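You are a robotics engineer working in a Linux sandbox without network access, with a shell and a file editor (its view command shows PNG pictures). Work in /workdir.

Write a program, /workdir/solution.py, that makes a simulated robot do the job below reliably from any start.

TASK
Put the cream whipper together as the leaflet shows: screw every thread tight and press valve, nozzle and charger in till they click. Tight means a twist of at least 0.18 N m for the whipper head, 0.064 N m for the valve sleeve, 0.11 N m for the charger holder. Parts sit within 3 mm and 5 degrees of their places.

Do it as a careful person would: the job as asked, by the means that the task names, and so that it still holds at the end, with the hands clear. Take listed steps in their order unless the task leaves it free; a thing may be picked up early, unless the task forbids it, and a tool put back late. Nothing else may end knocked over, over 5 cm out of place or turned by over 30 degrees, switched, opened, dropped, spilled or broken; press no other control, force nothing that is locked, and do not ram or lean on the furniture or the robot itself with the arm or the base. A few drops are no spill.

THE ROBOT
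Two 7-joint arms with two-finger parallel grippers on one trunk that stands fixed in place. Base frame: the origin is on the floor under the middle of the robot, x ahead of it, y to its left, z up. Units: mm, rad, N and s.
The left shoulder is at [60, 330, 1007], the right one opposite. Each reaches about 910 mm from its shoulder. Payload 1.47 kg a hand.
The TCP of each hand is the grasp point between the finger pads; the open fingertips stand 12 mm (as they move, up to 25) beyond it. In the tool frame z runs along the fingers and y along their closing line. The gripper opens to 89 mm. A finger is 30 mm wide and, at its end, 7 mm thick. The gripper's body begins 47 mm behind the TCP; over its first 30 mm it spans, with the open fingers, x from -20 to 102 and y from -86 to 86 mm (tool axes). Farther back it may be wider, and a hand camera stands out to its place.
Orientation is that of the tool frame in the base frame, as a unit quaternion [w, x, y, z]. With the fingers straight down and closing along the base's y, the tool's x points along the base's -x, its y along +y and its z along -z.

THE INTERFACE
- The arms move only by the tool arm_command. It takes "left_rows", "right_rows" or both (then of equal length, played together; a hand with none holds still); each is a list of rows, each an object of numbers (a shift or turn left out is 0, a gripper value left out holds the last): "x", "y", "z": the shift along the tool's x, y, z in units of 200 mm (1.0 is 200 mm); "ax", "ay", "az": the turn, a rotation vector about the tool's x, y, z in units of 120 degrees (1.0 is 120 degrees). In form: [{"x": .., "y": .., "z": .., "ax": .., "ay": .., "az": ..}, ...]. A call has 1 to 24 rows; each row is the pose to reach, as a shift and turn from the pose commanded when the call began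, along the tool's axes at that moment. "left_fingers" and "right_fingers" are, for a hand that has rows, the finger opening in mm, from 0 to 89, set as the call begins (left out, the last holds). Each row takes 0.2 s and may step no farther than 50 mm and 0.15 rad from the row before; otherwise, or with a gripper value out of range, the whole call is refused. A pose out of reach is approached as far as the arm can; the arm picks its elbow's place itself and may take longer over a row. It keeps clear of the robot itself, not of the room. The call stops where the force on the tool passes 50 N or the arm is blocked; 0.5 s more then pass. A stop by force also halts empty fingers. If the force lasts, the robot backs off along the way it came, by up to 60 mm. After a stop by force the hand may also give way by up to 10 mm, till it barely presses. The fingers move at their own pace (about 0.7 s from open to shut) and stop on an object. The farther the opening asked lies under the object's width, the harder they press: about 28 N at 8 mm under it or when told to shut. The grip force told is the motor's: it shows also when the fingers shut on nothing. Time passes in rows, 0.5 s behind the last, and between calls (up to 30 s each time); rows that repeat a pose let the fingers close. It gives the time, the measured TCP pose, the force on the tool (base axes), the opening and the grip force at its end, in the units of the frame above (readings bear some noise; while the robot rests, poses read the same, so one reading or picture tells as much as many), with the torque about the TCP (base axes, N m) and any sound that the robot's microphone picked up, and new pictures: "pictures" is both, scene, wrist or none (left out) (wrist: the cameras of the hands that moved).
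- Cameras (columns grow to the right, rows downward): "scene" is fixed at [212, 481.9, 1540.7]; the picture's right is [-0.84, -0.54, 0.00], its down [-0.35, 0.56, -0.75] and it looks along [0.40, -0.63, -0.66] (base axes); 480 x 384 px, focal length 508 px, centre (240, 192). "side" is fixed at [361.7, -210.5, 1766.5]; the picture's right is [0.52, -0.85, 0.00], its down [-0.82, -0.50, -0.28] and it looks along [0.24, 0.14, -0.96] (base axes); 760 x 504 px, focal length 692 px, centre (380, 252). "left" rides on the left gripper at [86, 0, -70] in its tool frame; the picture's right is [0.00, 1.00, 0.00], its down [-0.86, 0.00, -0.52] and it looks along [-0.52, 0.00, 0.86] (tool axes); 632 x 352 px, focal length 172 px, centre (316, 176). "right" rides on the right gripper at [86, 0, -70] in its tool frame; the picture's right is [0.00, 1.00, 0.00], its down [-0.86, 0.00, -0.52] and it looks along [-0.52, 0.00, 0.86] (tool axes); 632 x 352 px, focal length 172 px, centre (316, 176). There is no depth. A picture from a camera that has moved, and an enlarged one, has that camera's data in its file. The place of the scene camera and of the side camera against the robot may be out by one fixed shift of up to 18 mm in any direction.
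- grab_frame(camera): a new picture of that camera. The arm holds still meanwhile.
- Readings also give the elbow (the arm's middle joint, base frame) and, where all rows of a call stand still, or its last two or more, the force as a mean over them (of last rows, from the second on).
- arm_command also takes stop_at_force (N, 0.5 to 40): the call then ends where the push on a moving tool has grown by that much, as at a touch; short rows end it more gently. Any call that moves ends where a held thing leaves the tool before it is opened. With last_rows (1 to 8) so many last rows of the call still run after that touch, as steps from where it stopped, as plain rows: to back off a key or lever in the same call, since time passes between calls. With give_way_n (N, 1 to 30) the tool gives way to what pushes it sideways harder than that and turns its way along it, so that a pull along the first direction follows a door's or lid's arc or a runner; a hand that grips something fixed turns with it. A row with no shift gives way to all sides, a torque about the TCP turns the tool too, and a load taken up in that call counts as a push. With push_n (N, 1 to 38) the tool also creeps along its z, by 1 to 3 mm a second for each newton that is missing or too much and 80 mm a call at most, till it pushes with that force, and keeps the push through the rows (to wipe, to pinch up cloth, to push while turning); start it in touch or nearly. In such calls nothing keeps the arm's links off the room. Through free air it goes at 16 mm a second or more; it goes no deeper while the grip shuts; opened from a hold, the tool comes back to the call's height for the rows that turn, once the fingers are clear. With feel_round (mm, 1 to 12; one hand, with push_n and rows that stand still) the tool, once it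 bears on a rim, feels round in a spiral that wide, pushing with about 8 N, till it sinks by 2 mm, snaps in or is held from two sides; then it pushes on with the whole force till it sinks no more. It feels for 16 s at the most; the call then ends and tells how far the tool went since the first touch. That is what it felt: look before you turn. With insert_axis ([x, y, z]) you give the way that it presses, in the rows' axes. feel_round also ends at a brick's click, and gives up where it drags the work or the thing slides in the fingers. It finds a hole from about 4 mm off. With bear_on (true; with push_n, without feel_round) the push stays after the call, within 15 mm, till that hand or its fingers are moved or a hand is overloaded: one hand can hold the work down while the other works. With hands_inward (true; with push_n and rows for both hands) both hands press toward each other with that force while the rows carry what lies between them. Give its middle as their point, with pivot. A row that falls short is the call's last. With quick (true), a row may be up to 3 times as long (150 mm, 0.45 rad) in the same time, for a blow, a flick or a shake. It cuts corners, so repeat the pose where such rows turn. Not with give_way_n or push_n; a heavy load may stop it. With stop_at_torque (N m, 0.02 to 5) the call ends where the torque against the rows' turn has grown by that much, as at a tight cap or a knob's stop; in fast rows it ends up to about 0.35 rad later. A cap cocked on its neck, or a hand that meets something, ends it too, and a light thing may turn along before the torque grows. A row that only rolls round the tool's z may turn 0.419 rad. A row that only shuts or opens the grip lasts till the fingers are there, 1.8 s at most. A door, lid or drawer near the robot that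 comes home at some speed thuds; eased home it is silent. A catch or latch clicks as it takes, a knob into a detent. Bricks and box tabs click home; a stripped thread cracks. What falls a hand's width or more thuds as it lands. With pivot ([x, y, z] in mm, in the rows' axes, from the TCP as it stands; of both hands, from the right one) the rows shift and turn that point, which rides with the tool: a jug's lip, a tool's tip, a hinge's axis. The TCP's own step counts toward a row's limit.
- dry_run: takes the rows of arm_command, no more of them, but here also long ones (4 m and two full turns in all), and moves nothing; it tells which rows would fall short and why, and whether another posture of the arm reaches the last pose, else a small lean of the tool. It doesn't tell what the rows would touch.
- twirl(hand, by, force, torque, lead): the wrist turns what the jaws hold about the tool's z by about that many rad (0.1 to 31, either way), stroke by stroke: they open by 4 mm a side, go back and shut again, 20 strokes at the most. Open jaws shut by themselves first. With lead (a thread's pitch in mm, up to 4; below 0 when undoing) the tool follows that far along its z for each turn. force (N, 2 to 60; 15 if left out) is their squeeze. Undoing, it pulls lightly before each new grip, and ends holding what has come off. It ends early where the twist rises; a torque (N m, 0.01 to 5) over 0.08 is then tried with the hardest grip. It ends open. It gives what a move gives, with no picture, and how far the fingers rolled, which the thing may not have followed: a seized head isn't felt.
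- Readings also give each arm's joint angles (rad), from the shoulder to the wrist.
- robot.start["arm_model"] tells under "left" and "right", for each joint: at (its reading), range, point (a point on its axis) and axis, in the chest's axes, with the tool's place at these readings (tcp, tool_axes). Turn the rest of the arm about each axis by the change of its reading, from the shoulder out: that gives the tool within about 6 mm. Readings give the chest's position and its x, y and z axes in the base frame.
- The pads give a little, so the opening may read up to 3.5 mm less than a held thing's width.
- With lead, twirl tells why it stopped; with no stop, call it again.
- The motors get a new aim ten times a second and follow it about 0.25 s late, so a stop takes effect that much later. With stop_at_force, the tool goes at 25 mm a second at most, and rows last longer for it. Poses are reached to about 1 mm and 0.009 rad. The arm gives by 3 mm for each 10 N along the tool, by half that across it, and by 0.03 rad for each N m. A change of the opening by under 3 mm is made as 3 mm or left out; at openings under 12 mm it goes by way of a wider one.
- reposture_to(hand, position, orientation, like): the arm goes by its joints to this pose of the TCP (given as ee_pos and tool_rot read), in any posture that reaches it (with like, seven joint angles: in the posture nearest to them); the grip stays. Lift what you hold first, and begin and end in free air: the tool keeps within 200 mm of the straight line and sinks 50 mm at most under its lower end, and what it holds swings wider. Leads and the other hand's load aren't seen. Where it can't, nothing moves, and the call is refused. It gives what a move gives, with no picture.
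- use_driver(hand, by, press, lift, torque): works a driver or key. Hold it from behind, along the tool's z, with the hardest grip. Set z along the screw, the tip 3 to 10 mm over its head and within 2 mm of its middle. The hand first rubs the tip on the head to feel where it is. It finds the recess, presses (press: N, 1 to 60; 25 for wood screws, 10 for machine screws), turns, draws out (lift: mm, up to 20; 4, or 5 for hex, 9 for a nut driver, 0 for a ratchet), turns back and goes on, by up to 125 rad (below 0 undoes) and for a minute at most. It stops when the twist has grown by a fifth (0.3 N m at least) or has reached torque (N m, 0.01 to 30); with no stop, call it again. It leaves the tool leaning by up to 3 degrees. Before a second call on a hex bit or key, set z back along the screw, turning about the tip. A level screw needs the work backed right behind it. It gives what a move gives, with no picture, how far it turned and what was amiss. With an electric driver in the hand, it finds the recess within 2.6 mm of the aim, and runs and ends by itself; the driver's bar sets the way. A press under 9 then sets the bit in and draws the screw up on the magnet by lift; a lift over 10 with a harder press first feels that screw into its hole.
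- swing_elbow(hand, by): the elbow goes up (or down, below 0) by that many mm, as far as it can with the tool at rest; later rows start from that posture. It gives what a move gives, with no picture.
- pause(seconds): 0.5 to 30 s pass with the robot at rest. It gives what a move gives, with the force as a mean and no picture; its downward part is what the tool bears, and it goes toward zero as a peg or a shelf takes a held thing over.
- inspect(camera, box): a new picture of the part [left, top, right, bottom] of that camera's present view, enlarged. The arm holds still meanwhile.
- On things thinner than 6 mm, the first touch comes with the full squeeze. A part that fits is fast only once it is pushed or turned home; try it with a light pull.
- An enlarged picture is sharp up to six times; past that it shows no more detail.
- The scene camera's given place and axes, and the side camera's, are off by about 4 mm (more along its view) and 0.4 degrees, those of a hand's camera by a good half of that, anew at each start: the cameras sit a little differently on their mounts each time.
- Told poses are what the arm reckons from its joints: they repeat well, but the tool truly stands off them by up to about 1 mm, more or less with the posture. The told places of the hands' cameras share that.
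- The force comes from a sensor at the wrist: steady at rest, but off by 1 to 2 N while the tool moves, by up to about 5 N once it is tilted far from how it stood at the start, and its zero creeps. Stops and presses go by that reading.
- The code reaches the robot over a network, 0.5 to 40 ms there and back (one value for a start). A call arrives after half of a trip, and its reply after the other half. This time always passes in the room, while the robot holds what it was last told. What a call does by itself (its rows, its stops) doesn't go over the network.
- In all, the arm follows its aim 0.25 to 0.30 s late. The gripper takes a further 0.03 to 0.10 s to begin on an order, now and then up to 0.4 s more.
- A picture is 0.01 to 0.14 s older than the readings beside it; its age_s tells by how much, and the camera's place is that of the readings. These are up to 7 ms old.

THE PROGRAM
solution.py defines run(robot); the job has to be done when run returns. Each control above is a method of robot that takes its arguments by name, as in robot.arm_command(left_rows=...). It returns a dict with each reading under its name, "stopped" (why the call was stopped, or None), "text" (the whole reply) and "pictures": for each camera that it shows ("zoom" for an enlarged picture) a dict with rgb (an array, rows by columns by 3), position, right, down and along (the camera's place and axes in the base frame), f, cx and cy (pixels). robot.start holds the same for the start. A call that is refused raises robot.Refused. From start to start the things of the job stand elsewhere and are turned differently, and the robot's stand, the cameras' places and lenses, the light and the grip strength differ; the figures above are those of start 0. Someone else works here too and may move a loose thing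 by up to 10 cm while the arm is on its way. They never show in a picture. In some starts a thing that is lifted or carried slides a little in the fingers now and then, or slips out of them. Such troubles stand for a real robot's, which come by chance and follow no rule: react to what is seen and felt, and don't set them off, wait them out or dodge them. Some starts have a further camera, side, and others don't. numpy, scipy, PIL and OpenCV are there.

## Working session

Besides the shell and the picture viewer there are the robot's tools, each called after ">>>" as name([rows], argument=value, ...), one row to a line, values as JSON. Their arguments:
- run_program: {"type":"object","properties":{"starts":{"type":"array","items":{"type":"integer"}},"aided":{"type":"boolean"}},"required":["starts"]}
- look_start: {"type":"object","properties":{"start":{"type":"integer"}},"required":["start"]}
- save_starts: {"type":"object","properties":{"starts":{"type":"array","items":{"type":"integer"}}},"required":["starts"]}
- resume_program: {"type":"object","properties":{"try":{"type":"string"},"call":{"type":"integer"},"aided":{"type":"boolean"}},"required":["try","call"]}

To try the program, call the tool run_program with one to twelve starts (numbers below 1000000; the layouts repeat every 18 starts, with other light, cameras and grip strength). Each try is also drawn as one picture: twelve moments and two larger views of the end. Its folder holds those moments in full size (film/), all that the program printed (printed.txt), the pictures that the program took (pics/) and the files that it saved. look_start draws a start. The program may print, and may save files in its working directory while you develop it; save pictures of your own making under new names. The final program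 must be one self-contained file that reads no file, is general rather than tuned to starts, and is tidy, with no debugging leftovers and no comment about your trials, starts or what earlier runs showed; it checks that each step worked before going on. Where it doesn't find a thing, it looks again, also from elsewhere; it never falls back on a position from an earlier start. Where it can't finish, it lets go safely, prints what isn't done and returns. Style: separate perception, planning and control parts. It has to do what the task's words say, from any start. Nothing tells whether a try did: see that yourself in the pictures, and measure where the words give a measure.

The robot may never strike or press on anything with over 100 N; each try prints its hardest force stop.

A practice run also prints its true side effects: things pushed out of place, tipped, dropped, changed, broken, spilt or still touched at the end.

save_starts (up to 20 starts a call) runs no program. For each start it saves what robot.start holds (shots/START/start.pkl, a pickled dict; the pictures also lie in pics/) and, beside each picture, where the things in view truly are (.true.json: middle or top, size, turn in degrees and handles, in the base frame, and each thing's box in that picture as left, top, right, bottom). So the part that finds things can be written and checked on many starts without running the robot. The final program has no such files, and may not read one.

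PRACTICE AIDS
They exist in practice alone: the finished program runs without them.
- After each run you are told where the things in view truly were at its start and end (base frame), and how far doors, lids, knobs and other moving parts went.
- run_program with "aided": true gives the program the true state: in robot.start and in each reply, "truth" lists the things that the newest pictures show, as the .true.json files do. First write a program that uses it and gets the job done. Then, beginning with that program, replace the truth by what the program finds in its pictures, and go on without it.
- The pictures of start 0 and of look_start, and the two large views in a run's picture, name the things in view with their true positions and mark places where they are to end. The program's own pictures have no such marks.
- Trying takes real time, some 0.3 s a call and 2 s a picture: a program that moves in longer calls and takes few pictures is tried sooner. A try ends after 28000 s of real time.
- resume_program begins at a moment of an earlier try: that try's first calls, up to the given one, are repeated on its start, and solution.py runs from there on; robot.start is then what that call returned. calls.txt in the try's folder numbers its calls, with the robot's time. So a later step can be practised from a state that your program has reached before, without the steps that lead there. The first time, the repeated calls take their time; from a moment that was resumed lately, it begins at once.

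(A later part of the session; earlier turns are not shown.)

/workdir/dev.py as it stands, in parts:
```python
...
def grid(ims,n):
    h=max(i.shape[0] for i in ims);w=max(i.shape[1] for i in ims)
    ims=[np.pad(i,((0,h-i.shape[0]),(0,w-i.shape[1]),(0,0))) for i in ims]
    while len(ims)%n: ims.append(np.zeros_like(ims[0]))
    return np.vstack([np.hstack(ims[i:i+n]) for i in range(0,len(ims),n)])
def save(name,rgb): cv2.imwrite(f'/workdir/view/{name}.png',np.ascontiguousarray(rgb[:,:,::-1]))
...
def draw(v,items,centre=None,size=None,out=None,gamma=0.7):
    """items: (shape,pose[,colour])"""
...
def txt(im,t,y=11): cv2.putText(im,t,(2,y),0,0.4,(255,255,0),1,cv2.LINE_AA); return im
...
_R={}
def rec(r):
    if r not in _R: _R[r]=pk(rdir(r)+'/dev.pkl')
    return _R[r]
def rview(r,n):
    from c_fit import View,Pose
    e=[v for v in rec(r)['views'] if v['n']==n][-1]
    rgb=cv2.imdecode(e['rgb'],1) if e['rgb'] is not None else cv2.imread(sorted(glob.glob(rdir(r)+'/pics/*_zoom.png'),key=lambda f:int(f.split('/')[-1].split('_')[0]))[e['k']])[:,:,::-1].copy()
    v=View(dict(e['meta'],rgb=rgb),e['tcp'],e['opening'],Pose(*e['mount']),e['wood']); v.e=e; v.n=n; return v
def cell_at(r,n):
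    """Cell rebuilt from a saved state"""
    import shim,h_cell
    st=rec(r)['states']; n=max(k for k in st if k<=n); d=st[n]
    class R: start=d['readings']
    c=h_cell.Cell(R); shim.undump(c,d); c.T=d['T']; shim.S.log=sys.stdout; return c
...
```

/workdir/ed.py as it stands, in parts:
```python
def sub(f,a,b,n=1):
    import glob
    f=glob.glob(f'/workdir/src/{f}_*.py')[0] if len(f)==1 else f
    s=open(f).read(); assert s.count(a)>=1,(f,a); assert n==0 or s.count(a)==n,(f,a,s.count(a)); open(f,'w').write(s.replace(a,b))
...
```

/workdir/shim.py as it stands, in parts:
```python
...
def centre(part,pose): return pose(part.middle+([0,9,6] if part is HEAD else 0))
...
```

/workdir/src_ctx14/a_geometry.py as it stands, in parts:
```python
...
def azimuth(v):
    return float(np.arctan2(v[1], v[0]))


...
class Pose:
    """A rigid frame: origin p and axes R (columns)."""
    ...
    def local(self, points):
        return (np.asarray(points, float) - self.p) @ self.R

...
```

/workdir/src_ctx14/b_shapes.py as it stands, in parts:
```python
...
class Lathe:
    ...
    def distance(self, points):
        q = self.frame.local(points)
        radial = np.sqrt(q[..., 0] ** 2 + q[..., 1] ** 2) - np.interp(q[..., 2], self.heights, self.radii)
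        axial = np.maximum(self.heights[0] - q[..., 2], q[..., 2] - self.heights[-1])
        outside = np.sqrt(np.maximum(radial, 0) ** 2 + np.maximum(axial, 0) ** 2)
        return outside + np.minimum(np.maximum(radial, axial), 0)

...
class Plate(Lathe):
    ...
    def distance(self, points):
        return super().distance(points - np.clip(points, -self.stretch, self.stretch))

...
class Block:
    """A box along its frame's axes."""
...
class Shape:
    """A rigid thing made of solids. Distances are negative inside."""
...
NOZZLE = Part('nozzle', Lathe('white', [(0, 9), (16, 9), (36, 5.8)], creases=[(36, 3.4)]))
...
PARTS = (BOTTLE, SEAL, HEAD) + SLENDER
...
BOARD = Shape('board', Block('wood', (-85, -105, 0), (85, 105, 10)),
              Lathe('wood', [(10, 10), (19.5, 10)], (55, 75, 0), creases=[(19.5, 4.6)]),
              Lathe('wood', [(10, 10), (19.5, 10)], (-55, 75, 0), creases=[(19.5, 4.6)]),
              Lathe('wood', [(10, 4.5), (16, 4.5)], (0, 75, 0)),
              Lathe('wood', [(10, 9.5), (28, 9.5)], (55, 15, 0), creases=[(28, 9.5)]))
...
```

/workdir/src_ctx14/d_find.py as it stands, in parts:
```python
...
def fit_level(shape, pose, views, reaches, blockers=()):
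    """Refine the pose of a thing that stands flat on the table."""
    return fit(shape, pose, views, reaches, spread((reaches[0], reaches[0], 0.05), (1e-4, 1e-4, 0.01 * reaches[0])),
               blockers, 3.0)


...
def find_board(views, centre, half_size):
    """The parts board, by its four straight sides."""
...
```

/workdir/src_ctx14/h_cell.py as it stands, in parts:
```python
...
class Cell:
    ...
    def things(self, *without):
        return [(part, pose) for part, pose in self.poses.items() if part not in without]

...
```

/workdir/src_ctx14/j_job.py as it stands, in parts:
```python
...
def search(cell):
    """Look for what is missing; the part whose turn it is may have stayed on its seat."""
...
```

```bash
cd /workdir && cat src/c_fit.py; sed -n 1,135p src/b_shapes.py
```

```text
from b_shapes import *
# ---8<---
# ============================================================================ perception: pictures and model fitting

CAMERA_MOUNT = Pose([85.5, 0.0, -69.45], rot_y(-np.radians(31.12)) @ rot_z(np.pi / 2))
FRAME_SIZE = np.array([632.0, 352.0])
FOCAL_LENGTH = 172.0
TABLE = 780.0


def finger_tip(opening):
    """How far the fingertips stand beyond the TCP; their links swing them forward as they shut."""
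    return 25.0 - 52.3 + np.sqrt(52.3 ** 2 - (opening / 2 - 10.0) ** 2)


def ramp(value, low, high):
    return np.clip((value - low) / (high - low), 0.0, 1.0)


def sample(image, pixels):
    grid = np.asarray(pixels, np.float32).reshape(len(pixels), -1, 2)
    values = cv2.remap(image, grid, None, cv2.INTER_LINEAR, borderMode=cv2.BORDER_REPLICATE)
    return values.reshape(np.shape(pixels)[:-1] + image.shape[2:])


def tones(rgb):
    """Log red/green, log green/blue and log brightness: shadows change only the last."""
    log = np.log(cv2.GaussianBlur(rgb.astype(np.float32), (0, 0), 0.9) + 6.0)
    return np.stack([log[..., 0] - log[..., 1], log[..., 1] - log[..., 2], log.mean(axis=-1)], -1)


def likeness(tone):
    """How well tones, taken against the table's wood, match each of COLOURS (last axis)."""
    warm, yellow, bright = np.moveaxis(tone, -1, 0)
    red, blue = ramp(warm, 0.2, 0.6), ramp(-warm - yellow, 0.75, 1.25)
    gold = ramp(yellow, 0.07, 0.3) * (1 - red)
    grey = ramp(-warm - yellow, 0.12, 0.42) * (1 - blue)
    wood = (1 - red) * (1 - blue) * (1 - gold) * (1 - grey)
    return np.stack([red, blue, gold, grey * ramp(-bright, -0.1, 0.5), grey * ramp(bright, -0.3, 0.3),
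                     grey * ramp(bright, -1.0, -0.5), wood], -1)


class View:
    """A picture from a hand camera, with the tool's pose and the opening at that moment."""

    def __init__(self, picture, tcp, opening, mount, wood):
        axes = np.stack([picture[key] for key in ('right', 'down', 'along')], 1)
        self.tool = Pose(tcp, Rotation.from_matrix(axes).as_matrix() @ CAMERA_MOUNT.R.T)
        self.opening = opening
        self.camera = self.tool * mount
        self.f = float(picture['f'])
        self.centre = np.array([picture['cx'], picture['cy']], float) - 0.5
        self.rgb = np.asarray(picture['rgb'])
        self.tone = tones(self.rgb)
        self.wood = self._table_tone() if wood is None else wood
        self.tone[..., :2] -= self.wood
        self.tone[..., 2] -= self._lighting()

    def _table_tone(self):
        ahead = level_grid((620.0, -80.0), (80.0, 240.0), 4.0, TABLE)
        return np.median(sample(self.tone, self.project(ahead))[..., :2], axis=(0, 1))

    def _lighting(self):
        """The brightness that wood has around each pixel."""
        small = self.tone[::8, ::8]
        weight = (np.hypot(small[..., 0], small[..., 1]) < 0.13).astype(np.float32)
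        usual = np.median(small[..., 2][weight > 0]) if weight.mean() > 0.05 else np.median(small[..., 2])
        total, share = (cv2.GaussianBlur(image, (0, 0), 9) for image in (weight * small[..., 2], weight))
        return cv2.resize((total + 0.03 * usual) / (share + 0.03), self.tone.shape[1::-1])

    def project(self, points):
        q = self.camera.local(points)
        return self.centre + self.f * q[..., :2] / np.maximum(q[..., 2:], 1.0)

    def tone_at(self, points):
        return sample(self.tone, self.project(points))

    def sees(self, points):
        """Which points lie in the picture and not behind the camera's own gripper."""
        pixels, size = self.project(points), np.array(self.tone.shape[1::-1])
        seen = np.all((pixels > 3) & (pixels < size - 4), axis=-1)
        eye, half, tip = self.tool.local(self.camera.p), self.opening / 2, finger_tip(self.opening)
        sight = self.tool.local(points) - eye
        boxes = [((-15, half + 0.5, tip - 42), (15, half + 7, tip + 0.5)),
                 ((-9, half + 1, tip - 45), (9, half + 13, tip - 8)),
                 ((-17, half - 4, tip - 80), (17, half + 45, tip - 39)), ((-40, -1, -160), (22, 56, -45))]
        for corner, opposite in boxes:
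            for side in ([1, 1, 1], [1, -1, 1]):
                a, b = ((np.multiply(end, side) - eye) / (sight + 1e-9) for end in (corner, opposite))
                enter, leave = np.minimum(a, b).max(axis=-1), np.maximum(a, b).min(axis=-1)
                seen &= (enter >= leave) | (enter <= 0) | (enter >= 1)
        return seen


def level_grid(centre, half_size, spacing, height):
    """Points of a level rectangle; rows run along x, columns along y."""
    xs, ys = (c + np.arange(-half, half + 1e-6, spacing) for c, half in zip(centre, half_size))
    return np.stack(np.broadcast_arrays(xs[:, None], ys[None], height), -1)


def stitch(whole, tiles):
    """Join enlarged tiles into one picture, evening out their exposures against the whole frame."""
    corners = np.array([[-tile['cx'], -tile['cy']] for tile in tiles])
    origin = corners.min(0)
    height, width = tiles[0]['rgb'].shape[:2]
    places = np.round(corners - origin).astype(int)
    rgb = np.zeros((places[:, 1].max() + height, places[:, 0].max() + width, 3), np.float32)
    filled = np.zeros(rgb.shape[:2], bool)
    for tile, (u, v) in zip(tiles, places):
        k = whole['f'] / tile['f']
        left, top = whole['cx'] - k * tile['cx'], whole['cy'] - k * tile['cy']
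        same = cv2.getRectSubPix(whole['rgb'], (int(k * width), int(k * height)),
                                 (left + k * width / 2 - 0.5, top + k * height / 2 - 0.5))
        rgb[v:v + height, u:u + width] = tile['rgb'] * same.mean() / max(tile['rgb'].mean(), 1.0)
        filled[v:v + height, u:u + width] = True
    rgb[~filled] = cv2.dilate(rgb, np.ones((5, 5)))[~filled]
    return dict(tiles[0], rgb=np.clip(rgb, 0, 255).astype(np.uint8), cx=-origin[0], cy=-origin[1])


def visible(outline, view, blockers=()):
    """The piece of an outline that a view shows; blockers are (shape, pose) pairs that may hide it."""
    keep = view.sees(outline.points)
    for shape, pose in blockers:
        keep &= ~shape.hides(pose.local(outline.points), pose.local(view.camera.p))
    return Outline(*(column[keep] for column in outline))


def edge_strengths(view, outline, offsets):
    """For each outline point, how much like its edge the picture looks at each outward offset (mm)."""
    pixel = np.linalg.norm(outline.points - view.camera.p, axis=1)[:, None, None] / view.f
    width = np.maximum(1.7 * pixel, 0.3) * outline.outward[:, None]
    places = outline.points[:, None] + offsets[:, None] * outline.outward[:, None]
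    inner, outer = (np.mean([view.tone_at(places + side * width + shift * outline.tangents[:, None])
                             for shift in (-0.7, 0.0, 0.7)], axis=0) for side in (-1, 1))
    step = np.linalg.norm((inner - outer) / (0.25, 0.3, 0.7), axis=-1)
    own = np.take_along_axis(likeness(inner) - likeness(outer), outline.colour[:, None, None], -1)[..., 0]
    own = np.where(outline.crease[:, None], np.abs(own), own)
    return step * (0.6 + np.clip(own, -0.4, 0.6))


def settle(outlines, views, centre, reach, slack, drift):
    """The small motion (shift, turn about centre) that best lays outlines on the pictures' edges.

    slack holds the motion's expected spread, a 6 x 6 matrix of its columns; drift is the motion made so far.
    """
    offsets = np.linspace(-reach, reach, 41)
    strength = np.vstack([edge_strengths(view, outline, offsets) for view, outline in zip(views, outlines)])
    before, middle, after = strength[:, :-2], strength[:, 1:-1], strength[:, 2:]
    peaks = np.where((middle >= before) & (middle > after), np.tanh(middle / 0.8), 0.0)
    places = offsets[1:-1] + 0.025 * reach * (after - before) / np.maximum(2 * middle - before - after, 1e-6)
    lever = np.vstack([np.c_[o.outward, np.cross(o.points - centre, o.outward)] for o in outlines])
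    stiffness, motion, rows = np.linalg.inv(slack @ slack.T), np.zeros(6), np.arange(len(lever))
    for spread in reach * np.array([1.0, 0.7, 0.5, 0.35, 0.25, 0.2]):
        appeal = peaks / (1 + ((places - (lever @ motion)[:, None]) / spread) ** 2)
        best = appeal.argmax(axis=1)
        weight = appeal[rows, best] ** 2 / (spread + 0.3) ** 2
        motion = np.linalg.solve(lever.T * weight @ lever + stiffness,
                                 lever.T * weight @ places[rows, best] - stiffness @ drift)
    return motion


def spread(shift, tilt, axes=np.eye(3)):
    """Slack for a fit: spreads of shift (mm) and turn (rad) along the given axes."""
    return np.kron(np.eye(2), axes) * np.r_[np.broadcast_to(shift, 3), np.broadcast_to(tilt, 3)]


def fit(shape, pose, views, reaches, slack, blockers=(), spacing=1.5):
    """Refine a pose so that the shape's edges lie on the pictures' edges."""
    drift, middle = np.zeros(6), getattr(shape, 'middle', np.zeros(3))
    for reach in reaches:
        pairs = [(visible(shape.outline(pose, view.camera.p, spacing), view, blockers), view) for view in views]
        pairs = [(outline, view) for outline, view in pairs if len(outline.points) > 3]
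        if not pairs:
            break
        motion = settle(*zip(*pairs), pose(middle), reach, slack, drift)
        pose, drift = pose.turned(turn(motion[3:]), pose(middle)).shifted(motion[:3]), drift + motion
    return pose


def support(shape, pose, views, blockers=(), spacing=1.5):
    """From 0 to 1: how well the pictures bear out the shape's edges and colours at a pose."""
    marks, count = [], 0
    for view in views:
        whole = shape.outline(pose, view.camera.p, spacing)
        outline = visible(whole, view, blockers)
        if len(outline.points) > 3:
            count += len(whole.points)
            edge = np.tanh(edge_strengths(view, outline, np.linspace(-0.6, 0.6, 5)).max(axis=1) / 0.8)
            inner, outer = (likeness(view.tone_at(outline.points + side * outline.outward)) for side in (-2.2, 2.2))
            own = np.where(outline.crease, 1.0, (inner - outer)[np.arange(len(edge)), outline.colour])
            marks.append(np.sqrt(edge) * (0.25 + 0.75 * ramp(own, 0.0, 0.6)) * ramp(edge, 0.05, 0.25))
    marks = np.concatenate(marks) if marks else np.zeros(1)
    return float(marks.sum() / max(len(marks), 0.5 * count, 1.0))
from a_geometry import *
# ---8<---
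# ============================================================================ shapes

Outline = namedtuple('Outline', 'points tangents outward crease colour')


class Lathe:
    """A body of revolution given by (height, radius) rings; creases are further rings that show."""

    def __init__(self, colour, rings, origin=(0, 0, 0), axis=UP, creases=()):
        self.colour, self.creases = colour, creases
        self.heights, self.radii = np.array(rings, float).T
        self.frame = Pose(origin, align(UP, np.asarray(axis, float)))

    def distance(self, points):
        q = self.frame.local(points)
        radial = np.sqrt(q[..., 0] ** 2 + q[..., 1] ** 2) - np.interp(q[..., 2], self.heights, self.radii)
        axial = np.maximum(self.heights[0] - q[..., 2], q[..., 2] - self.heights[-1])
        outside = np.sqrt(np.maximum(radial, 0) ** 2 + np.maximum(axial, 0) ** 2)
        return outside + np.minimum(np.maximum(radial, axial), 0)

    def surface(self, spacing):
        heights = np.union1d(self.heights, np.arange(self.heights[0], self.heights[-1], spacing))
        rings = list(zip(heights, np.interp(heights, self.heights, self.radii)))
        rings += [(self.heights[end], radius) for end in (0, -1) for radius in np.arange(0, self.radii[end], spacing)]
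        return self.frame(np.vstack([radius * circle(radius, spacing) + height * UP for height, radius in rings]))

    def curves(self, eye, spacing):
        """Rows of point, tangent, outward direction and crease flag for all that may show as an edge."""
        eye, rows = self.frame.local(eye), []
        rings = [(h, r, 0) for h, r in zip(self.heights, self.radii)] + [(h, r, 1) for h, r in self.creases]
        for height, radius, is_crease in rings:
            out = circle(radius, spacing)
            rows.append(np.c_[radius * out + height * UP, np.cross(UP, out), out, np.full(len(out), is_crease)])
        for h0, h1, r0, r1 in zip(self.heights, self.heights[1:], self.radii, self.radii[1:]):
            cosine = (r0 + (r1 - r0) / (h1 - h0) * (eye[2] - h0)) / max(np.hypot(eye[0], eye[1]), 1e-6)
            if h1 - h0 >= 0.9 * spacing and abs(cosine) < 1:
                for sign in (1, -1):
                    out = heading(azimuth(eye) + sign * np.arccos(cosine))
                    rows.append(segment(r0 * out + h0 * UP, r1 * out + h1 * UP, out, spacing, False))
        rows, R = np.vstack(rows), self.frame.R
        return np.c_[self.frame(rows[:, :3]), rows[:, 3:6] @ R.T, rows[:, 6:9] @ R.T, rows[:, 9]]


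class Plate(Lathe):
    """A level plate with round corners: a disc drawn out to all four sides."""

    def __init__(self, colour, rings, stretch):
        super().__init__(colour, rings)
        self.stretch = np.r_[stretch, 0.0]

    def distance(self, points):
        return super().distance(points - np.clip(points, -self.stretch, self.stretch))

    def surface(self, spacing):
        points = super().surface(spacing)
        return points + np.sign(points) * self.stretch

    def curves(self, eye, spacing):
        rows = [super().curves(eye, spacing)]
        rows[0][:, :3] += np.sign(rows[0][:, :3]) * self.stretch
        sides = [heading(quarter * np.pi / 2) for quarter in range(4)]
        for (height, radius), out in itertools.product(zip(self.heights, self.radii), sides):
            middle, along = out * (self.stretch + radius) + height * UP, np.cross(UP, out) * self.stretch
            rows.append(segment(middle - along, middle + along, out, spacing, False))
        return np.vstack(rows)


class Block:
    """A box along its frame's axes."""

    def __init__(self, colour, corner, opposite):
        self.colour = colour
        self.centre, self.half = np.add(corner, opposite) / 2, np.abs(np.subtract(corner, opposite)) / 2

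    def distance(self, points):
        x, y, z = (np.abs(points[..., k] - self.centre[k]) - self.half[k] for k in range(3))
        outside = np.sqrt(np.maximum(x, 0) ** 2 + np.maximum(y, 0) ** 2 + np.maximum(z, 0) ** 2)
        return outside + np.minimum(np.maximum(np.maximum(x, y), z), 0)

    def surface(self, spacing):
        steps = [np.linspace(-1, 1, int(2 * half / spacing) + 2) for half in self.half]
        grid = np.stack(np.meshgrid(*steps), -1).reshape(-1, 3)
        return self.centre + self.half * grid[np.abs(grid).max(axis=1) == 1]

    def curves(self, eye, spacing):
        rows = []
        for axis in range(3):
            for signs in ((1, 1), (1, -1), (-1, 1), (-1, -1)):
                out, along = np.insert(signs, axis, 0), self.half * np.eye(3)[axis]
                middle = self.centre + self.half * out
                rows.append(segment(middle - along, middle + along, unit(out), spacing, False))
        return np.vstack(rows)


def circle(radius, spacing):
    angle = np.linspace(0, 2 * np.pi, max(8, int(2 * np.pi * radius / spacing)), endpoint=False)
    return np.c_[np.cos(angle), np.sin(angle), 0 * angle]


def segment(start, end, outward, spacing, is_crease):
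    count = max(1, int(np.linalg.norm(end - start) / spacing))
    points = start + (np.arange(count)[:, None] + 0.5) / count * (end - start)
    return np.c_[points, np.tile(np.r_[unit(end - start), outward, is_crease], (count, 1))]


def rod(colour, start, end, radius):
    span = np.subtract(end, start)
    return Lathe(colour, [(0, radius), (np.linalg.norm(span), radius)], start, unit(span))


class Shape:
    """A rigid thing made of solids. Distances are negative inside."""

    RAY = np.geomspace(0.4, 120.0, 26)[:, None]

    def __init__(self, name, *solids):
        self.name, self.solids = name, solids
        corners = self.surface(40.0)
        self.hub = (corners.min(axis=0) + corners.max(axis=0)) / 2
        self.span = np.linalg.norm(corners - self.hub, axis=1).max() + 5.0

    def distance(self, points):
        return functools.reduce(np.minimum, (solid.distance(points) for solid in self.solids))

    def surface(self, spacing):
        return np.vstack([solid.surface(spacing) for solid in self.solids])

    def hides(self, points, eye):
        """Which points have the thing between them and the eye, all in the thing's frame."""
        return self.distance(points[:, None] + self.RAY * unit(eye - points)[:, None]).min(axis=1) < -0.06

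    def outline(self, pose, eye, spacing):
        """The edges seen from an eye; their outward directions are square to the line of sight."""
```

```bash
cd /workdir && cat > t.py <<'EOF'
from dev import *
import shim
from i_handle import *
r='070_start439'
T=Pose([595,175,780.])
ims=[]
for s,ns in ((141,(133,136)),(161,(152,154)),(176,(167,170))):
    c=cell_at(r,s if s!=141 else 142)
    for n in ns:
        v=rview(r,n); print(n,v.camera.p,c.board.p)
        ims.append(txt(draw(v,[(BOARD,c.board),(BOARD,T,(255,0,0))],centre=c.poses[NOZZLE].p+[15,0,0],size=min(v.rgb.shape[:2])*1.3,out=520,gamma=1.0),str(n)))
save('a',grid(ims,3))
EOF
python t.py
```

```text
133 [498.1 293.9 959.6] [597.2 178.2 780. ]
136 [434.3  99.1 960.6] [597.2 178.2 780. ]
152 [382.  202.8 959.7] [601.5 177.  780. ]
154 [573.4 131.  966.6] [601.5 177.  780. ]
167 [433.3 266.5 968.4] [598.7 176.6 780. ]
170 [510.6  77.7 958.3] [598.7 176.6 780. ]
```

View /workdir/view/a.png

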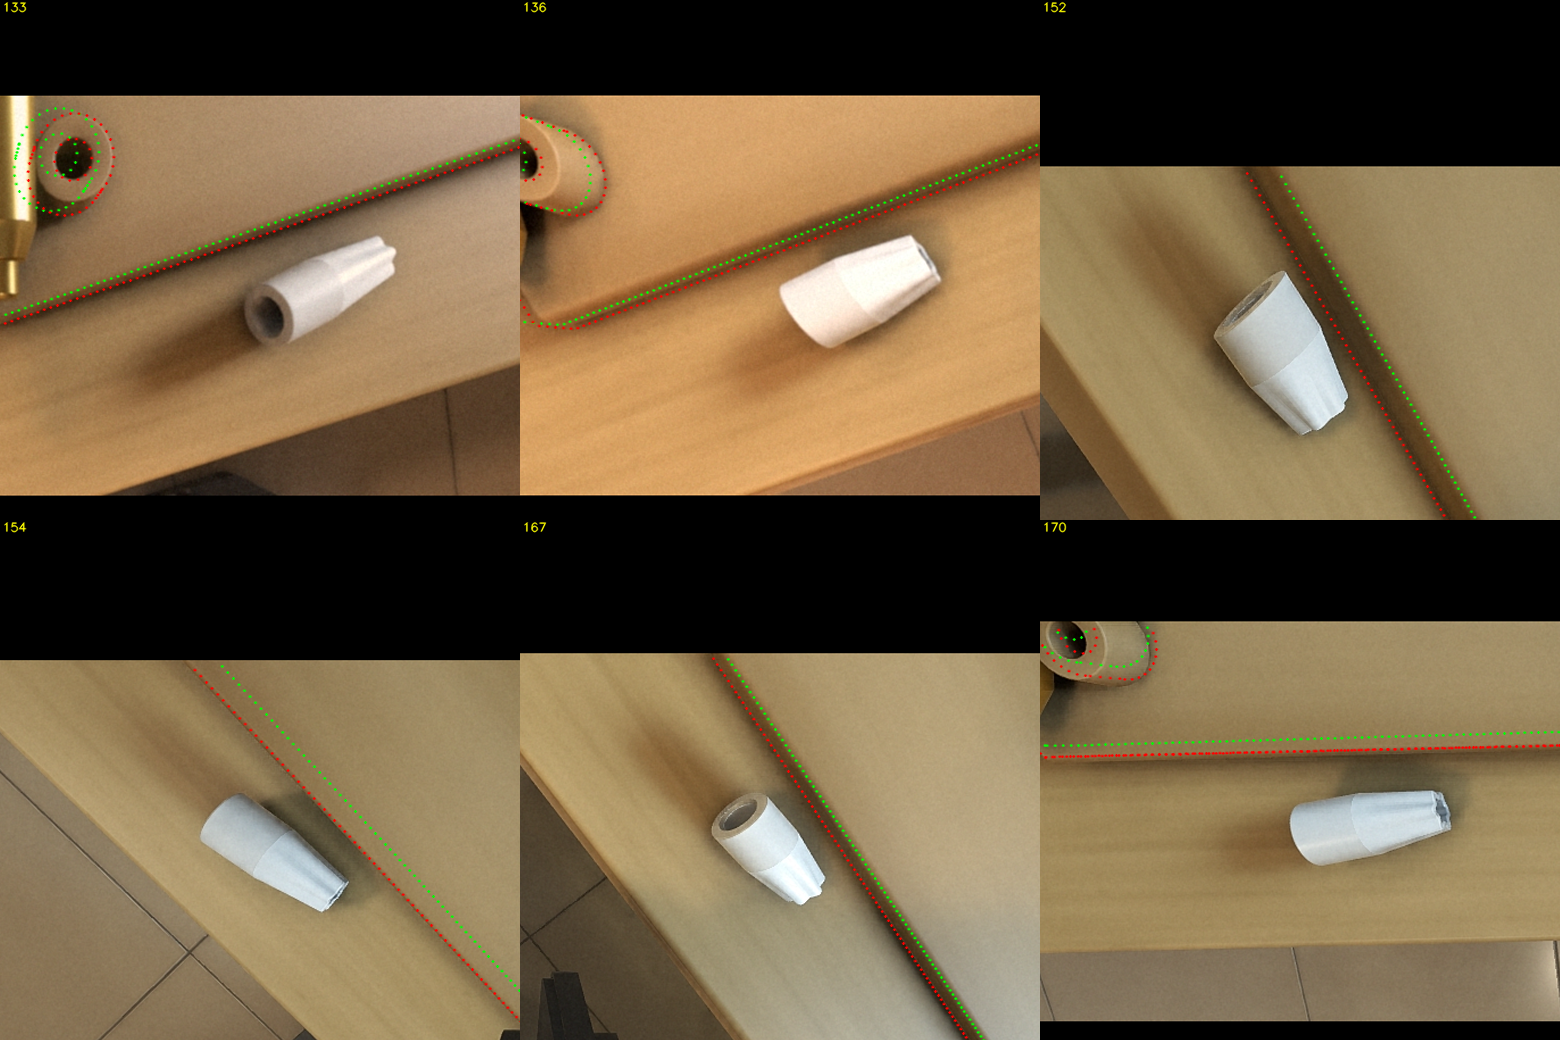

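```bash
cd /workdir && sed -n 134,233p src/b_shapes.py; cat ed.py; grep -n "Block(" src/*.py | cut -c1-170
```

```text
    def outline(self, pose, eye, spacing):
        """The edges seen from an eye; their outward directions are square to the line of sight."""
        eye, found = pose.local(eye), []
        for solid in self.solids:
            rows = solid.curves(eye, spacing)
            points, crease, sight = rows[:, :3], rows[:, 9] > 0, unit(eye - rows[:, :3])
            grazing = solid.distance(points[:, None] - self.RAY * sight[:, None]).min(axis=1) > -0.06
            normal = unit(np.cross(rows[:, 3:6], sight))
            probe = solid.distance(points + 0.3 * normal) - solid.distance(points - 0.3 * normal)
            side = np.where(crease | (np.abs(probe) < 0.02), np.sum(normal * rows[:, 6:9], axis=1), probe)
            rows[:, 6:9] = normal * np.where(side < 0, -1.0, 1.0)[:, None]
            rows = rows[crease | grazing]
            rows = rows[~self.hides(rows[:, :3], eye)]
            found.append(np.c_[rows, np.full(len(rows), COLOURS.index(solid.colour))])
        rows = np.vstack(found)
        return Outline(pose(rows[:, :3]), rows[:, 3:6] @ pose.R.T, rows[:, 6:9] @ pose.R.T,
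                       rows[:, 9] > 0, rows[:, 10].astype(int))


class Part(Shape):
    """A part of the whipper: on the whipper its z axis points up, and its origin is at its lower end."""

    def __init__(self, name, *solids):
        super().__init__(name, *solids)
        self.colour = solids[0].colour
        self.length, self.radius = float(solids[0].heights[-1]), float(solids[0].radii.max())
        self.middle = 0.5 * self.length * UP
        self.skin = self.surface(3.0)


class Squashed:
    """A soft part, pressed to some width along a direction."""

    def __init__(self, part, direction, width):
        self.part, self.middle = part, part.middle
        self.squash = np.eye(3) - (1.0 - width / (2 * part.radius)) * np.outer(direction, direction)

    def outline(self, pose, eye, spacing):
        outline = self.part.outline(pose, eye, spacing)
        return outline._replace(points=pose.p + (outline.points - pose.p) @ self.squash,
                                tangents=unit(outline.tangents @ self.squash),
                                outward=unit(outline.outward @ np.linalg.inv(self.squash)))


class Assembly:
    """Parts joined into one body; members are (part, pose in the body's frame) pairs."""

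    def __init__(self, members):
        self.members, self.middle = members, members[-1][1].p * UP

    def outline(self, pose, eye, spacing):
        pieces = []
        for part, place in self.members:
            outline = part.outline(pose * place, eye, spacing)
            for other, other_place in self.members:
                if other is not part and len(outline.points):
                    frame = pose * other_place
                    shown = ~other.hides(frame.local(outline.points), frame.local(eye))
                    outline = Outline(*(column[shown] for column in outline))
            pieces.append(outline)
        return Outline(*map(np.concatenate, zip(*pieces)))


COLOURS = ('red', 'blue', 'gold', 'black', 'white', 'steel', 'wood')
VALVE_BOSS = np.array([-16.0, 0.0, 40.0])
CHARGER_BOSS = np.array([15.0, 0.0, 40.0])

BOTTLE = Part('bottle', Lathe('steel', [(0, 31), (100, 30.7), (118, 21), (135, 21)],
                              creases=[(10, 31), (100, 30.7), (135, 21)]),
              Lathe('black', [(135, 17), (135.1, 17)]))
SEAL = Part('seal', Lathe('red', [(0, 16.3), (7, 16.5), (7.01, 21), (10, 21)], creases=[(10, 12.5)]))
HEAD = Part('head', Lathe('steel', [(0, 28), (28, 27.7)], creases=[(0, 22.5), (28, 27.7)]),
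            Lathe('gold', [(-12, 7), (-0.8, 7), (0, 6.3)], VALVE_BOSS),
            Lathe('gold', [(-12, 9), (-0.8, 9), (0, 8.3)], CHARGER_BOSS),
            rod('black', (0, 12, 31), (0, 33, 33), 3.2), rod('black', (0, 35, 30), (0, 45, 10), 3.2))
VALVE = Part('valve', Lathe('blue', [(0, 3), (1.3, 4), (10, 4), (10.01, 6.8), (21, 6.8), (22, 6)], creases=[(22, 5.6)]))
SLEEVE = Part('sleeve', Lathe('black', [(0, 11), (25, 11), (28, 10.3), (28.01, 5), (35, 5), (36, 4.2)]))
NOZZLE = Part('nozzle', Lathe('white', [(0, 9), (16, 9), (36, 5.8)], creases=[(36, 3.4)]))
CHARGER = Part('charger', Lathe('gold', [(0, 3.6), (0.7, 4.25), (8, 4.25), (8.01, 6), (16, 9), (56, 9),
                                         (62, 7), (65, 2.5)]))
HOLDER = Part('holder', Lathe('black', [(0, 13.4), (70, 13.4), (75, 11)], creases=[(0, 10.5), (70, 13.4), (75, 11)]))
SLENDER = (VALVE, SLEEVE, NOZZLE, CHARGER, HOLDER)
PARTS = (BOTTLE, SEAL, HEAD) + SLENDER

# Where each part ends in the whipper's frame, and how far above that it first meets its mate.
Seat = namedtuple('Seat', 'place entry')
SEATS = {BOTTLE: Seat(Pose([0, 0, 0]), 0.0), SEAL: Seat(Pose([0, 0, 128]), 7.0), HEAD: Seat(Pose([0, 0, 120]), 18.0),
         VALVE: Seat(Pose([-16, 0, 150]), 10.0), SLEEVE: Seat(Pose([-16, 0, 148]), 24.0),
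         NOZZLE: Seat(Pose([-16, 0, 176]), 8.0), CHARGER: Seat(Pose([15, 0, 152]), 8.0),
         HOLDER: Seat(Pose([15, 0, 148]), 69.0)}

BOARD = Shape('board', Block('wood', (-85, -105, 0), (85, 105, 10)),
              Lathe('wood', [(10, 10), (19.5, 10)], (55, 75, 0), creases=[(19.5, 4.6)]),
              Lathe('wood', [(10, 10), (19.5, 10)], (-55, 75, 0), creases=[(19.5, 4.6)]),
              Lathe('wood', [(10, 4.5), (16, 4.5)], (0, 75, 0)),
              Lathe('wood', [(10, 9.5), (28, 9.5)], (55, 15, 0), creases=[(28, 9.5)]))
SCALE = Shape('scale', Plate('white', [(13.5, 20), (18, 20)], (90, 65)))
LEAFLET_HALF_WIDTH = 210.0
LEAFLET = Shape('leaflet', Block('white', (0, -LEAFLET_HALF_WIDTH, 0), (4, LEAFLET_HALF_WIDTH, 297)))
LEAFLET_SLOPE = Pose([0, 0, 4], rot_y(np.radians(30.0)))
def sub(f,a,b,n=1):
    import glob
    f=glob.glob(f'/workdir/src/{f}_*.py')[0] if len(f)==1 else f
    s=open(f).read(); assert s.count(a)>=1,(f,a); assert n==0 or s.count(a)==n,(f,a,s.count(a)); open(f,'w').write(s.replace(a,b))
def between(f,a,b,new):
    """replace from the start of a up to (not including) b"""
    import glob
    f=glob.glob(f'/workdir/src/{f}_*.py')[0] if len(f)==1 else f
    s=open(f).read(); assert s.count(a)==1,(f,a,s.count(a)); i=s.index(a); j=s.index(b,i+1) if b else len(s); open(f,'w').write(s[:i]+new+s[j:])
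src/b_shapes.py:225:BOARD = Shape('board', Block('wood', (-85, -105, 0), (85, 105, 10)),
src/b_shapes.py:232:LEAFLET = Shape('leaflet', Block('white', (0, -LEAFLET_HALF_WIDTH, 0), (4, LEAFLET_HALF_WIDTH, 297)))
src/e_kinematics.py:79:        pieces = [(Block('black', (-22, -54, -90), (22, 54, -47)), 14.0, 3.0),
src/e_kinematics.py:80:                  (Block('black', (-38, -53, -160), (38, 53, -90)), 20.0, 4.0),
src/e_kinematics.py:81:                  (Block('black', (-58, -15, -125), (-30, 15, -80)), 15.0, 3.0),
src/e_kinematics.py:82:                  (Block('black', (60, -22, -104), (110, 22, -67)), 12.0, 2.0),
src/e_kinematics.py:85:            pieces += [(Block('black', (-15, side * half, tip - 40), (15, side * (half + 7.5), tip)), 5.0, 0.0),
src/e_kinematics.py:86:                       (Block('black', (-8, side * (half + 7), tip - 45), (8, side * (half + 13), tip - 9)), 7.0, 0.0),
src/e_kinematics.py:125:        self.table = Shape('table', Block('wood', (front, -1000, TABLE - 60), (1200, left, TABLE)))
src/e_kinematics.py:126:        self.beside = Block('white', (front + 70, left + 85, 0), (2000, 2000, 2500))
```

```bash
cd /workdir && cp -r src src_v6 && cat > e.py <<'EOF'
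from ed import *
sub('b','''def circle(radius, spacing):''','''class Slab(Block):
    """A low box of its ground's colour: only its upper edges show sharply."""

    def curves(self, eye, spacing):
        rows = super().curves(eye, spacing)
        rows[:, 9] = True
        return rows[rows[:, 2] > self.centre[2] + self.half[2] - 1e-6]


def circle(radius, spacing):''')
sub('b',"BOARD = Shape('board', Block(","BOARD = Shape('board', Slab(")
EOF
python e.py && cat > t.py <<'EOF'
from dev import *
import dev,shim,os,re,time
from i_handle import *
OLD=Shape('board',Block('wood', (-85, -105, 0), (85, 105, 10)),*BOARD.solids[1:])
res=[]
for d in sys.argv[1:]:
    if not os.path.exists(d+'/dev.pkl'): continue
    r=os.path.basename(d); st=rec(r)['states']
    b=None; E=[]
    for line in open(d+'/log.txt'):
        m=re.search(r'#(\d+)\s+see (\w+) at .* \[([\d, ]+)\]$',line)
        if not m: continue
        n=int(m[1]); ns=[int(x) for x in m[3].split(',')]
        c=cell_at(r,n-1)
        if c.board is None or 'board' not in c.T: continue
        part=[p for p in PARTS if p.name==m[2]][0]
        if part not in c.poses: continue
        t=np.array(c.T['board']['centre'][:2])
        if b is None: b=[c.board,c.board]; E.append(np.r_[c.board.p[:2]-t,c.board.p[:2]-t])
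        if BOARD.distance(c.board.local(c.poses[part](part.middle)))>=60: continue
        vs=[rview(r,k) for k in ns]
        b=[fit_level(s,p,vs,(4.,2.,1.5),c.things()) for s,p in zip((OLD,BOARD),b)]
        E.append(np.r_[b[0].p[:2]-t,b[1].p[:2]-t])
    E=np.array(E)
    if len(E)>1: print(r,'survey',E[0,:2].round(1),'old rms',np.sqrt((E[1:,:2]**2).mean(0)).round(1),'max',np.abs(E[1:,:2]).max(0).round(1),'new rms',np.sqrt((E[1:,2:]**2).mean(0)).round(1),'max',np.abs(E[1:,2:]).max(0).round(1),flush=True)
    dev._R.clear()
EOF
(timeout 500 python t.py runs/070_start4{39,45,40,30,33,63,35} runs/069_start42{4,5} > o1.txt 2>&1 & timeout 500 python t.py runs/069_start4{26,28,37,31,29} runs/064_start1{45,44,51,52} runs/063_start305 > o2.txt 2>&1; wait); cat o1.txt o2.txt
```

```text
070_start439 survey [0.3 0.6] old rms [3.7 2.2] max [7.2 3.7] new rms [1.  1.5] max [2.  2.6]
070_start445 survey [2.1 0.1] old rms [3.4 2.5] max [5.7 3.8] new rms [1. 1.] max [2.2 1.7]
070_start440 survey [2.8 2.4] old rms [1.8 2.3] max [5.2 4.7] new rms [1.  1.2] max [1.8 2.7]
070_start430 survey [ 2.9 -0.3] old rms [2.3 1.7] max [4.3 2.5] new rms [0.9 0.6] max [2.  0.9]
070_start433 survey [3.6 0.3] old rms [1.2 1.3] max [2.6 3.3] new rms [1.2 2.1] max [3.1 6.1]
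070_start463 survey [3.2 0.3] old rms [1.7 2. ] max [2.8 3.5] new rms [0.8 0.7] max [1.7 1.3]
070_start435 survey [-3.3 -0.7] old rms [0.9 0.7] max [2.2 1.4] new rms [1.3 1.4] max [2.1 3.2]
069_start424 survey [ 1.6 -1.6] old rms [0.9 1.2] max [1.5 2.1] new rms [1.  0.7] max [1.6 1.2]
069_start425 survey [-3.1 -0.6] old rms [0.9 1.9] max [1.7 3.7] new rms [1.4 1.3] max [3.1 2.6]
069_start426 survey [0.5 2.4] old rms [3.6 4.2] max [5.4 7. ] new rms [1.6 1.3] max [2.6 2.4]
069_start428 survey [3.8 1. ] old rms [2.5 1.6] max [5.7 2.2] new rms [1.  0.5] max [1.6 0.9]
069_start437 survey [-1.2  0. ] old rms [1.3 2.9] max [2.4 6.3] new rms [1.  2.9] max [2.  7.1]
069_start431 survey [-0.4  0.4] old rms [3.5 2.3] max [6.1 3.4] new rms [1.  1.1] max [1.9 2.8]
069_start429 survey [1.5 1.5] old rms [2.5 0.9] max [3.7 3.3] new rms [2.4 1.2] max [4.5 2.7]
064_start145 survey [0.5 0. ] old rms [3.  1.4] max [7.3 2.8] new rms [0.7 0.6] max [2.1 1.4]
064_start144 survey [1.4 1.5] old rms [1.9 2.2] max [4.9 3.7] new rms [0.7 0.9] max [1.6 1.9]
064_start151 survey [-3.3 -1.1] old rms [2.1 0.8] max [4.9 1.8] new rms [1.5 1. ] max [2.9 2.1]
064_start152 survey [2.5 1.2] old rms [1.9 2.6] max [4.2 4.3] new rms [1.2 2. ] max [2.1 3.8]
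063_start305 survey [1.9 3.6] old rms [1.4 2. ] max [3.1 3.2] new rms [1.1 0.8] max [1.7 1.8]
```

```bash
cd /workdir && cat > t2.py <<'EOF'
from dev import *
import dev,shim,os,re,time
from i_handle import *
for d in sys.argv[1:]:
    if not os.path.exists(d+'/dev.pkl'): continue
    r=os.path.basename(d); st=sorted(rec(r)['states'])
    c=cell_at(r,st[1]); ns=[v['n'] for v in rec(r)['views'] if v['n']<=st[1] and v['rgb'] is not None and 10<v['n']][:2]
    vs=[rview(r,k) for k in ns]
    t=np.array(c.T['board']['centre'][:2])
    b=find_board(vs,np.array([c.room.front + 140.0, c.room.left - 330.0]), np.array([80.0, 260.0]))
    print(r,ns,(c.board.p[:2]-t).round(1),(b.p[:2]-t).round(1),round(np.degrees(azimuth(b.R[:,0])),1),c.T['board']['yaw'],flush=True)
    dev._R.clear()
EOF
(timeout 500 python t2.py runs/070_* runs/069_* > o1.txt 2>&1 & timeout 500 python t2.py runs/064_* runs/063_* > o2.txt 2>&1; wait); cat o1.txt o2.txt
```

```text
070_start427 [16, 27] [-0.3 -0.9] [-1.5 -1.4] 0.4 -90.0
070_start430 [16, 27] [ 2.9 -0.3] [ 1.3 -1.7] 0.4 -90.0
070_start432 [16, 27] [-1.2  1.4] [-1.   0.9] -0.3 -90.0
070_start433 [16, 27] [3.6 0.3] [1.9 0.2] -1.2 -91.0
070_start434 [16, 27] [ 0.3 -0.2] [ 0.3 -0.1] 0.3 -90.0
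070_start435 [16, 27] [-3.3 -0.7] [-2.  -1.6] 1.4 -89.0
070_start436 [16, 27] [-1.2 -0.6] [-1.1 -0.3] -0.9 -91.0
070_start438 [16, 27] [ 1.1 -0.1] [ 0.4 -0.4] -0.3 -90.0
070_start439 [16, 27] [0.3 0.6] [-0.   0.8] 0.3 -90.0
070_start440 [16, 27] [2.8 2.4] [1.5 2.2] -5.0 -95.0
070_start445 [16, 27] [2.1 0.1] [ 0.8 -0.1] 0.2 -90.0
070_start463 [16, 27] [3.2 0.3] [ 1.8 -0.1] 0.2 -90.0
069_start423 [16, 27] [ 2.7 -0.8] [ 1.6 -0.8] -4.4 -94.0
069_start424 [16, 27] [ 1.6 -1.6] [ 1.4 -1.6] -5.5 -96.0
069_start425 [16, 27] [-3.1 -0.6] [-2.9 -0.6] 0.1 -89.0
069_start426 [16, 27] [0.5 2.4] [-0.8  2.2] 2.3 -88.0
069_start427 [16, 27] [-0.1 -0.6] [-1.5 -1.1] 0.4 -90.0
069_start428 [16, 27] [3.8 1. ] [ 2.3 -0.5] -0.2 -90.0
069_start429 [16, 27] [1.5 1.5] [1. 1.] -0.9 -90.0
069_start431 [16, 27] [-0.4  0.4] [-0.6 -0. ] 3.4 -86.0
069_start437 [16, 27] [-1.2  0. ] [-0.8 -0.5] 0.1 -90.0
069_start441 [16, 27] [1.4 1.2] [0.5 1. ] -3.8 -94.0
069_start459 [16, 27] [-0.9  0.9] [-0.8  0.6] -4.2 -94.0
069_start477 [16, 27] [ 0.  -0.1] [-0.1 -0.5] -4.2 -94.0
064_start141 [16, 27] [-0.5 -0.3] [-1.  -0.8] -0.5 -90.0
064_start142 [16, 27] [ 1.4 -0.3] [ 0.1 -0.1] 0.5 -90.0
064_start143 [16, 27] [-1.4  0.2] [-1.6 -0.2] 3.8 -86.0
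064_start144 [16, 27] [1.4 1.5] [1.1 1.5] 0.3 -90.0
064_start145 [16, 27] [0.5 0. ] [-0.6  0.1] -1.6 -91.0
064_start146 [16, 27] [-1.  -0.9] [-1.4 -0.8] -0.2 -90.0
064_start147 [16, 27] [-0.2  1.4] [-0.3  0.7] 1.0 -89.0
064_start148 [16, 27] [-1.2 -0.2] [-1.2 -0.8] -0.7 -91.0
064_start149 [16, 27] [ 1.  -2.9] [ 0.9 -3.3] 0.1 -90.0
064_start150 [16, 27] [0.4 0.3] [-1.1 -0.2] -0.1 -90.0
064_start151 [16, 27] [-3.3 -1.1] [-3.7 -0.7] 0.3 -90.0
064_start152 [16, 27] [2.5 1.2] [0.4 0.8] -4.4 -95.0
063_start303 [16, 27] [-0.1 -0.5] [-0.6 -1.5] -0.3 -90.0
063_start305 [16, 27] [1.9 3.6] [0.7 1.2] 3.7 -86.0
```

```bash
cd /workdir && cat > t3.py <<'EOF'
from dev import *
import dev,shim,os,re,time
from i_handle import *
ims=[]
for d in sys.argv[1:]:
    r=os.path.basename(d); st=rec(r)['states']
    b=None; worst=(0,)
    for line in open(d+'/log.txt'):
        m=re.search(r'#(\d+)\s+see (\w+) at .* \[([\d, ]+)\]$',line)
        if not m: continue
        n=int(m[1]); ns=[int(x) for x in m[3].split(',')]
        c=cell_at(r,n-1)
        if c.board is None or 'board' not in c.T: continue
        part=[p for p in PARTS if p.name==m[2]][0]
        if part not in c.poses: continue
        t=np.array(c.T['board']['centre'][:2])
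        if b is None: b=c.board
        if BOARD.distance(c.board.local(c.poses[part](part.middle)))>=60: continue
        vs=[rview(r,k) for k in ns]
        b=fit_level(BOARD,b,vs,(4.,2.,1.5),c.things())
        e=b.p[:2]-t; print(r,n,part.name,c.poses[part].p[:2].round(),e.round(1),round(np.degrees(azimuth(b.R[:,0])),1))
        if np.abs(e).max()>worst[0]: worst=(np.abs(e).max(),b,vs,c.poses[part].p,Pose(np.r_[t,780]))
    for v in worst[2][:2]: ims.append(txt(draw(v,[(BOARD,worst[1]),(BOARD,worst[4],(255,0,0))],centre=worst[3],size=min(v.rgb.shape[:2])*1.6,out=520,gamma=1.0),r))
save('a',grid(ims,3))
EOF
python t3.py runs/070_start433 runs/069_start437 runs/069_start429
```

```text
070_start433 32 valve [ 614. -191.] [1.3 0.7] -1.5
070_start433 36 head [ 699. -175.] [-1.   0.8] -1.5
070_start433 40 seal [ 534. -135.] [-0.3  1. ] -1.7
070_start433 44 charger [539.  -5.] [0.5 1.3] -0.5
070_start433 48 holder [735.  39.] [-0.8  3.3] -1.5
070_start433 52 nozzle [600.  95.] [-2.4  4.5] -1.6
070_start433 56 sleeve [678. 117.] [-3.1  6.1] -1.8
070_start433 75 seal [ 531. -135.] [-1.9  4.3] -0.7
070_start433 91 seal [ 600. -101.] [-0.5  1.5] -1.7
070_start433 95 valve [ 612. -191.] [-0.2  1. ] -1.4
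070_start433 111 valve [ 650. -101.] [-1.3  1.9] -1.8
070_start433 124 sleeve [678. 118.] [0.5 0.4] -1.1
070_start433 142 sleeve [628.  32.] [1.3 1. ] -0.8
070_start433 146 nozzle [599.  93.] [1. 1.] -0.7
070_start433 161 nozzle [582. -21.] [1.  0.2] -1.0
070_start433 168 charger [538.  -5.] [-0.2 -0.6] -2.1
070_start433 186 charger [540.  66.] [-0.8  0.1] -1.7
070_start433 190 charger [541.  66.] [-0.7  0.3] -1.5
070_start433 211 holder [732.  41.] [-0.8  1.3] -2.0
070_start433 246 seal [ 601. -100.] [2.4 0.5] -2.6
070_start433 271 head [ 697. -174.] [0.7 1.1] -1.5
070_start433 350 valve [650. -98.] [-0.3 -0.5] -1.3
070_start433 378 sleeve [627.  30.] [0.1 0.2] -1.5
070_start433 464 nozzle [582. -20.] [ 0.2 -0.4] -1.8
070_start433 468 nozzle [582. -20.] [-0.1  0.9] -1.4
069_start437 45 head [624.  16.] [-1.5  0.2] -0.1
069_start437 50 nozzle [444.  60.] [-1.3  0.7] 0.2
069_start437 54 valve [641. 236.] [-0.8  3.4] 0.8
069_start437 58 holder [534. 248.] [-0.2  5.5] 0.2
069_start437 87 valve [641. 237.] [-1.1  7.1] 0.3
069_start437 106 valve [529. 106.] [-0.7  4.5] -1.3
069_start437 110 nozzle [445.  60.] [-1.3  3. ] 0.2
069_start437 126 nozzle [479.  58.] [-0.2  0.7] 0.1
069_start437 137 holder [533. 248.] [-1.5 -0.1] 0.5
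069_start437 159 holder [510.  -9.] [-0.4  0.8] -0.2
069_start437 201 head [623.  17.] [-2.   0.2] -0.3
069_start437 289 valve [529. 104.] [-0.2 -0.6] -0.0
069_start437 432 nozzle [479.  58.] [ 0.6 -0.1] 0.2
069_start437 460 charger [ 656. -100.] [0.5 0. ] -0.0
069_start437 490 holder [512. -11.] [ 0.6 -0.1] -0.1
069_start429 63 valve [686. -81.] [ 2.4 -0.5] -0.6
069_start429 67 sleeve [740. -72.] [1.8 0.4] -0.7
069_start429 71 head [526. -58.] [ 2.5 -1.2] -0.8
069_start429 75 nozzle [482.   2.] [ 1.7 -1.4] -1.3
069_start429 79 charger [503.  82.] [ 0.3 -1.4] -0.7
069_start429 86 holder [435. 190.] [-1.1 -2.7] -1.1
069_start429 142 valve [686. -82.] [-1.2 -0.2] -0.6
069_start429 157 valve [670. -66.] [ 2.7 -0.4] -0.7
069_start429 161 nozzle [482.   2.] [ 1.4 -2.1] -1.1
069_start429 176 nozzle [532.  22.] [ 2.6 -1.5] -0.4
069_start429 180 charger [503.  81.] [ 0.2 -1.5] -0.4
069_start429 196 charger [557.  62.] [ 2.5 -0.2] -0.5
069_start429 202 holder [505. 206.] [ 1.5 -0.6] 0.4
069_start429 220 holder [592.   2.] [ 2.9 -1.3] -0.7
069_start429 259 head [524. -60.] [ 2.9 -0.2] -0.6
069_start429 365 valve [670. -68.] [ 4.5 -0.2] -0.7
069_start429 392 sleeve [740. -73.] [2.7 0.4] -1.2
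069_start429 473 nozzle [532.  22.] [ 3.1 -1.4] -0.5
069_start429 547 charger [558.  62.] [ 1.4 -0.9] 0.1
069_start429 599 holder [592.   6.] [ 3.1 -0.1] -0.6
```

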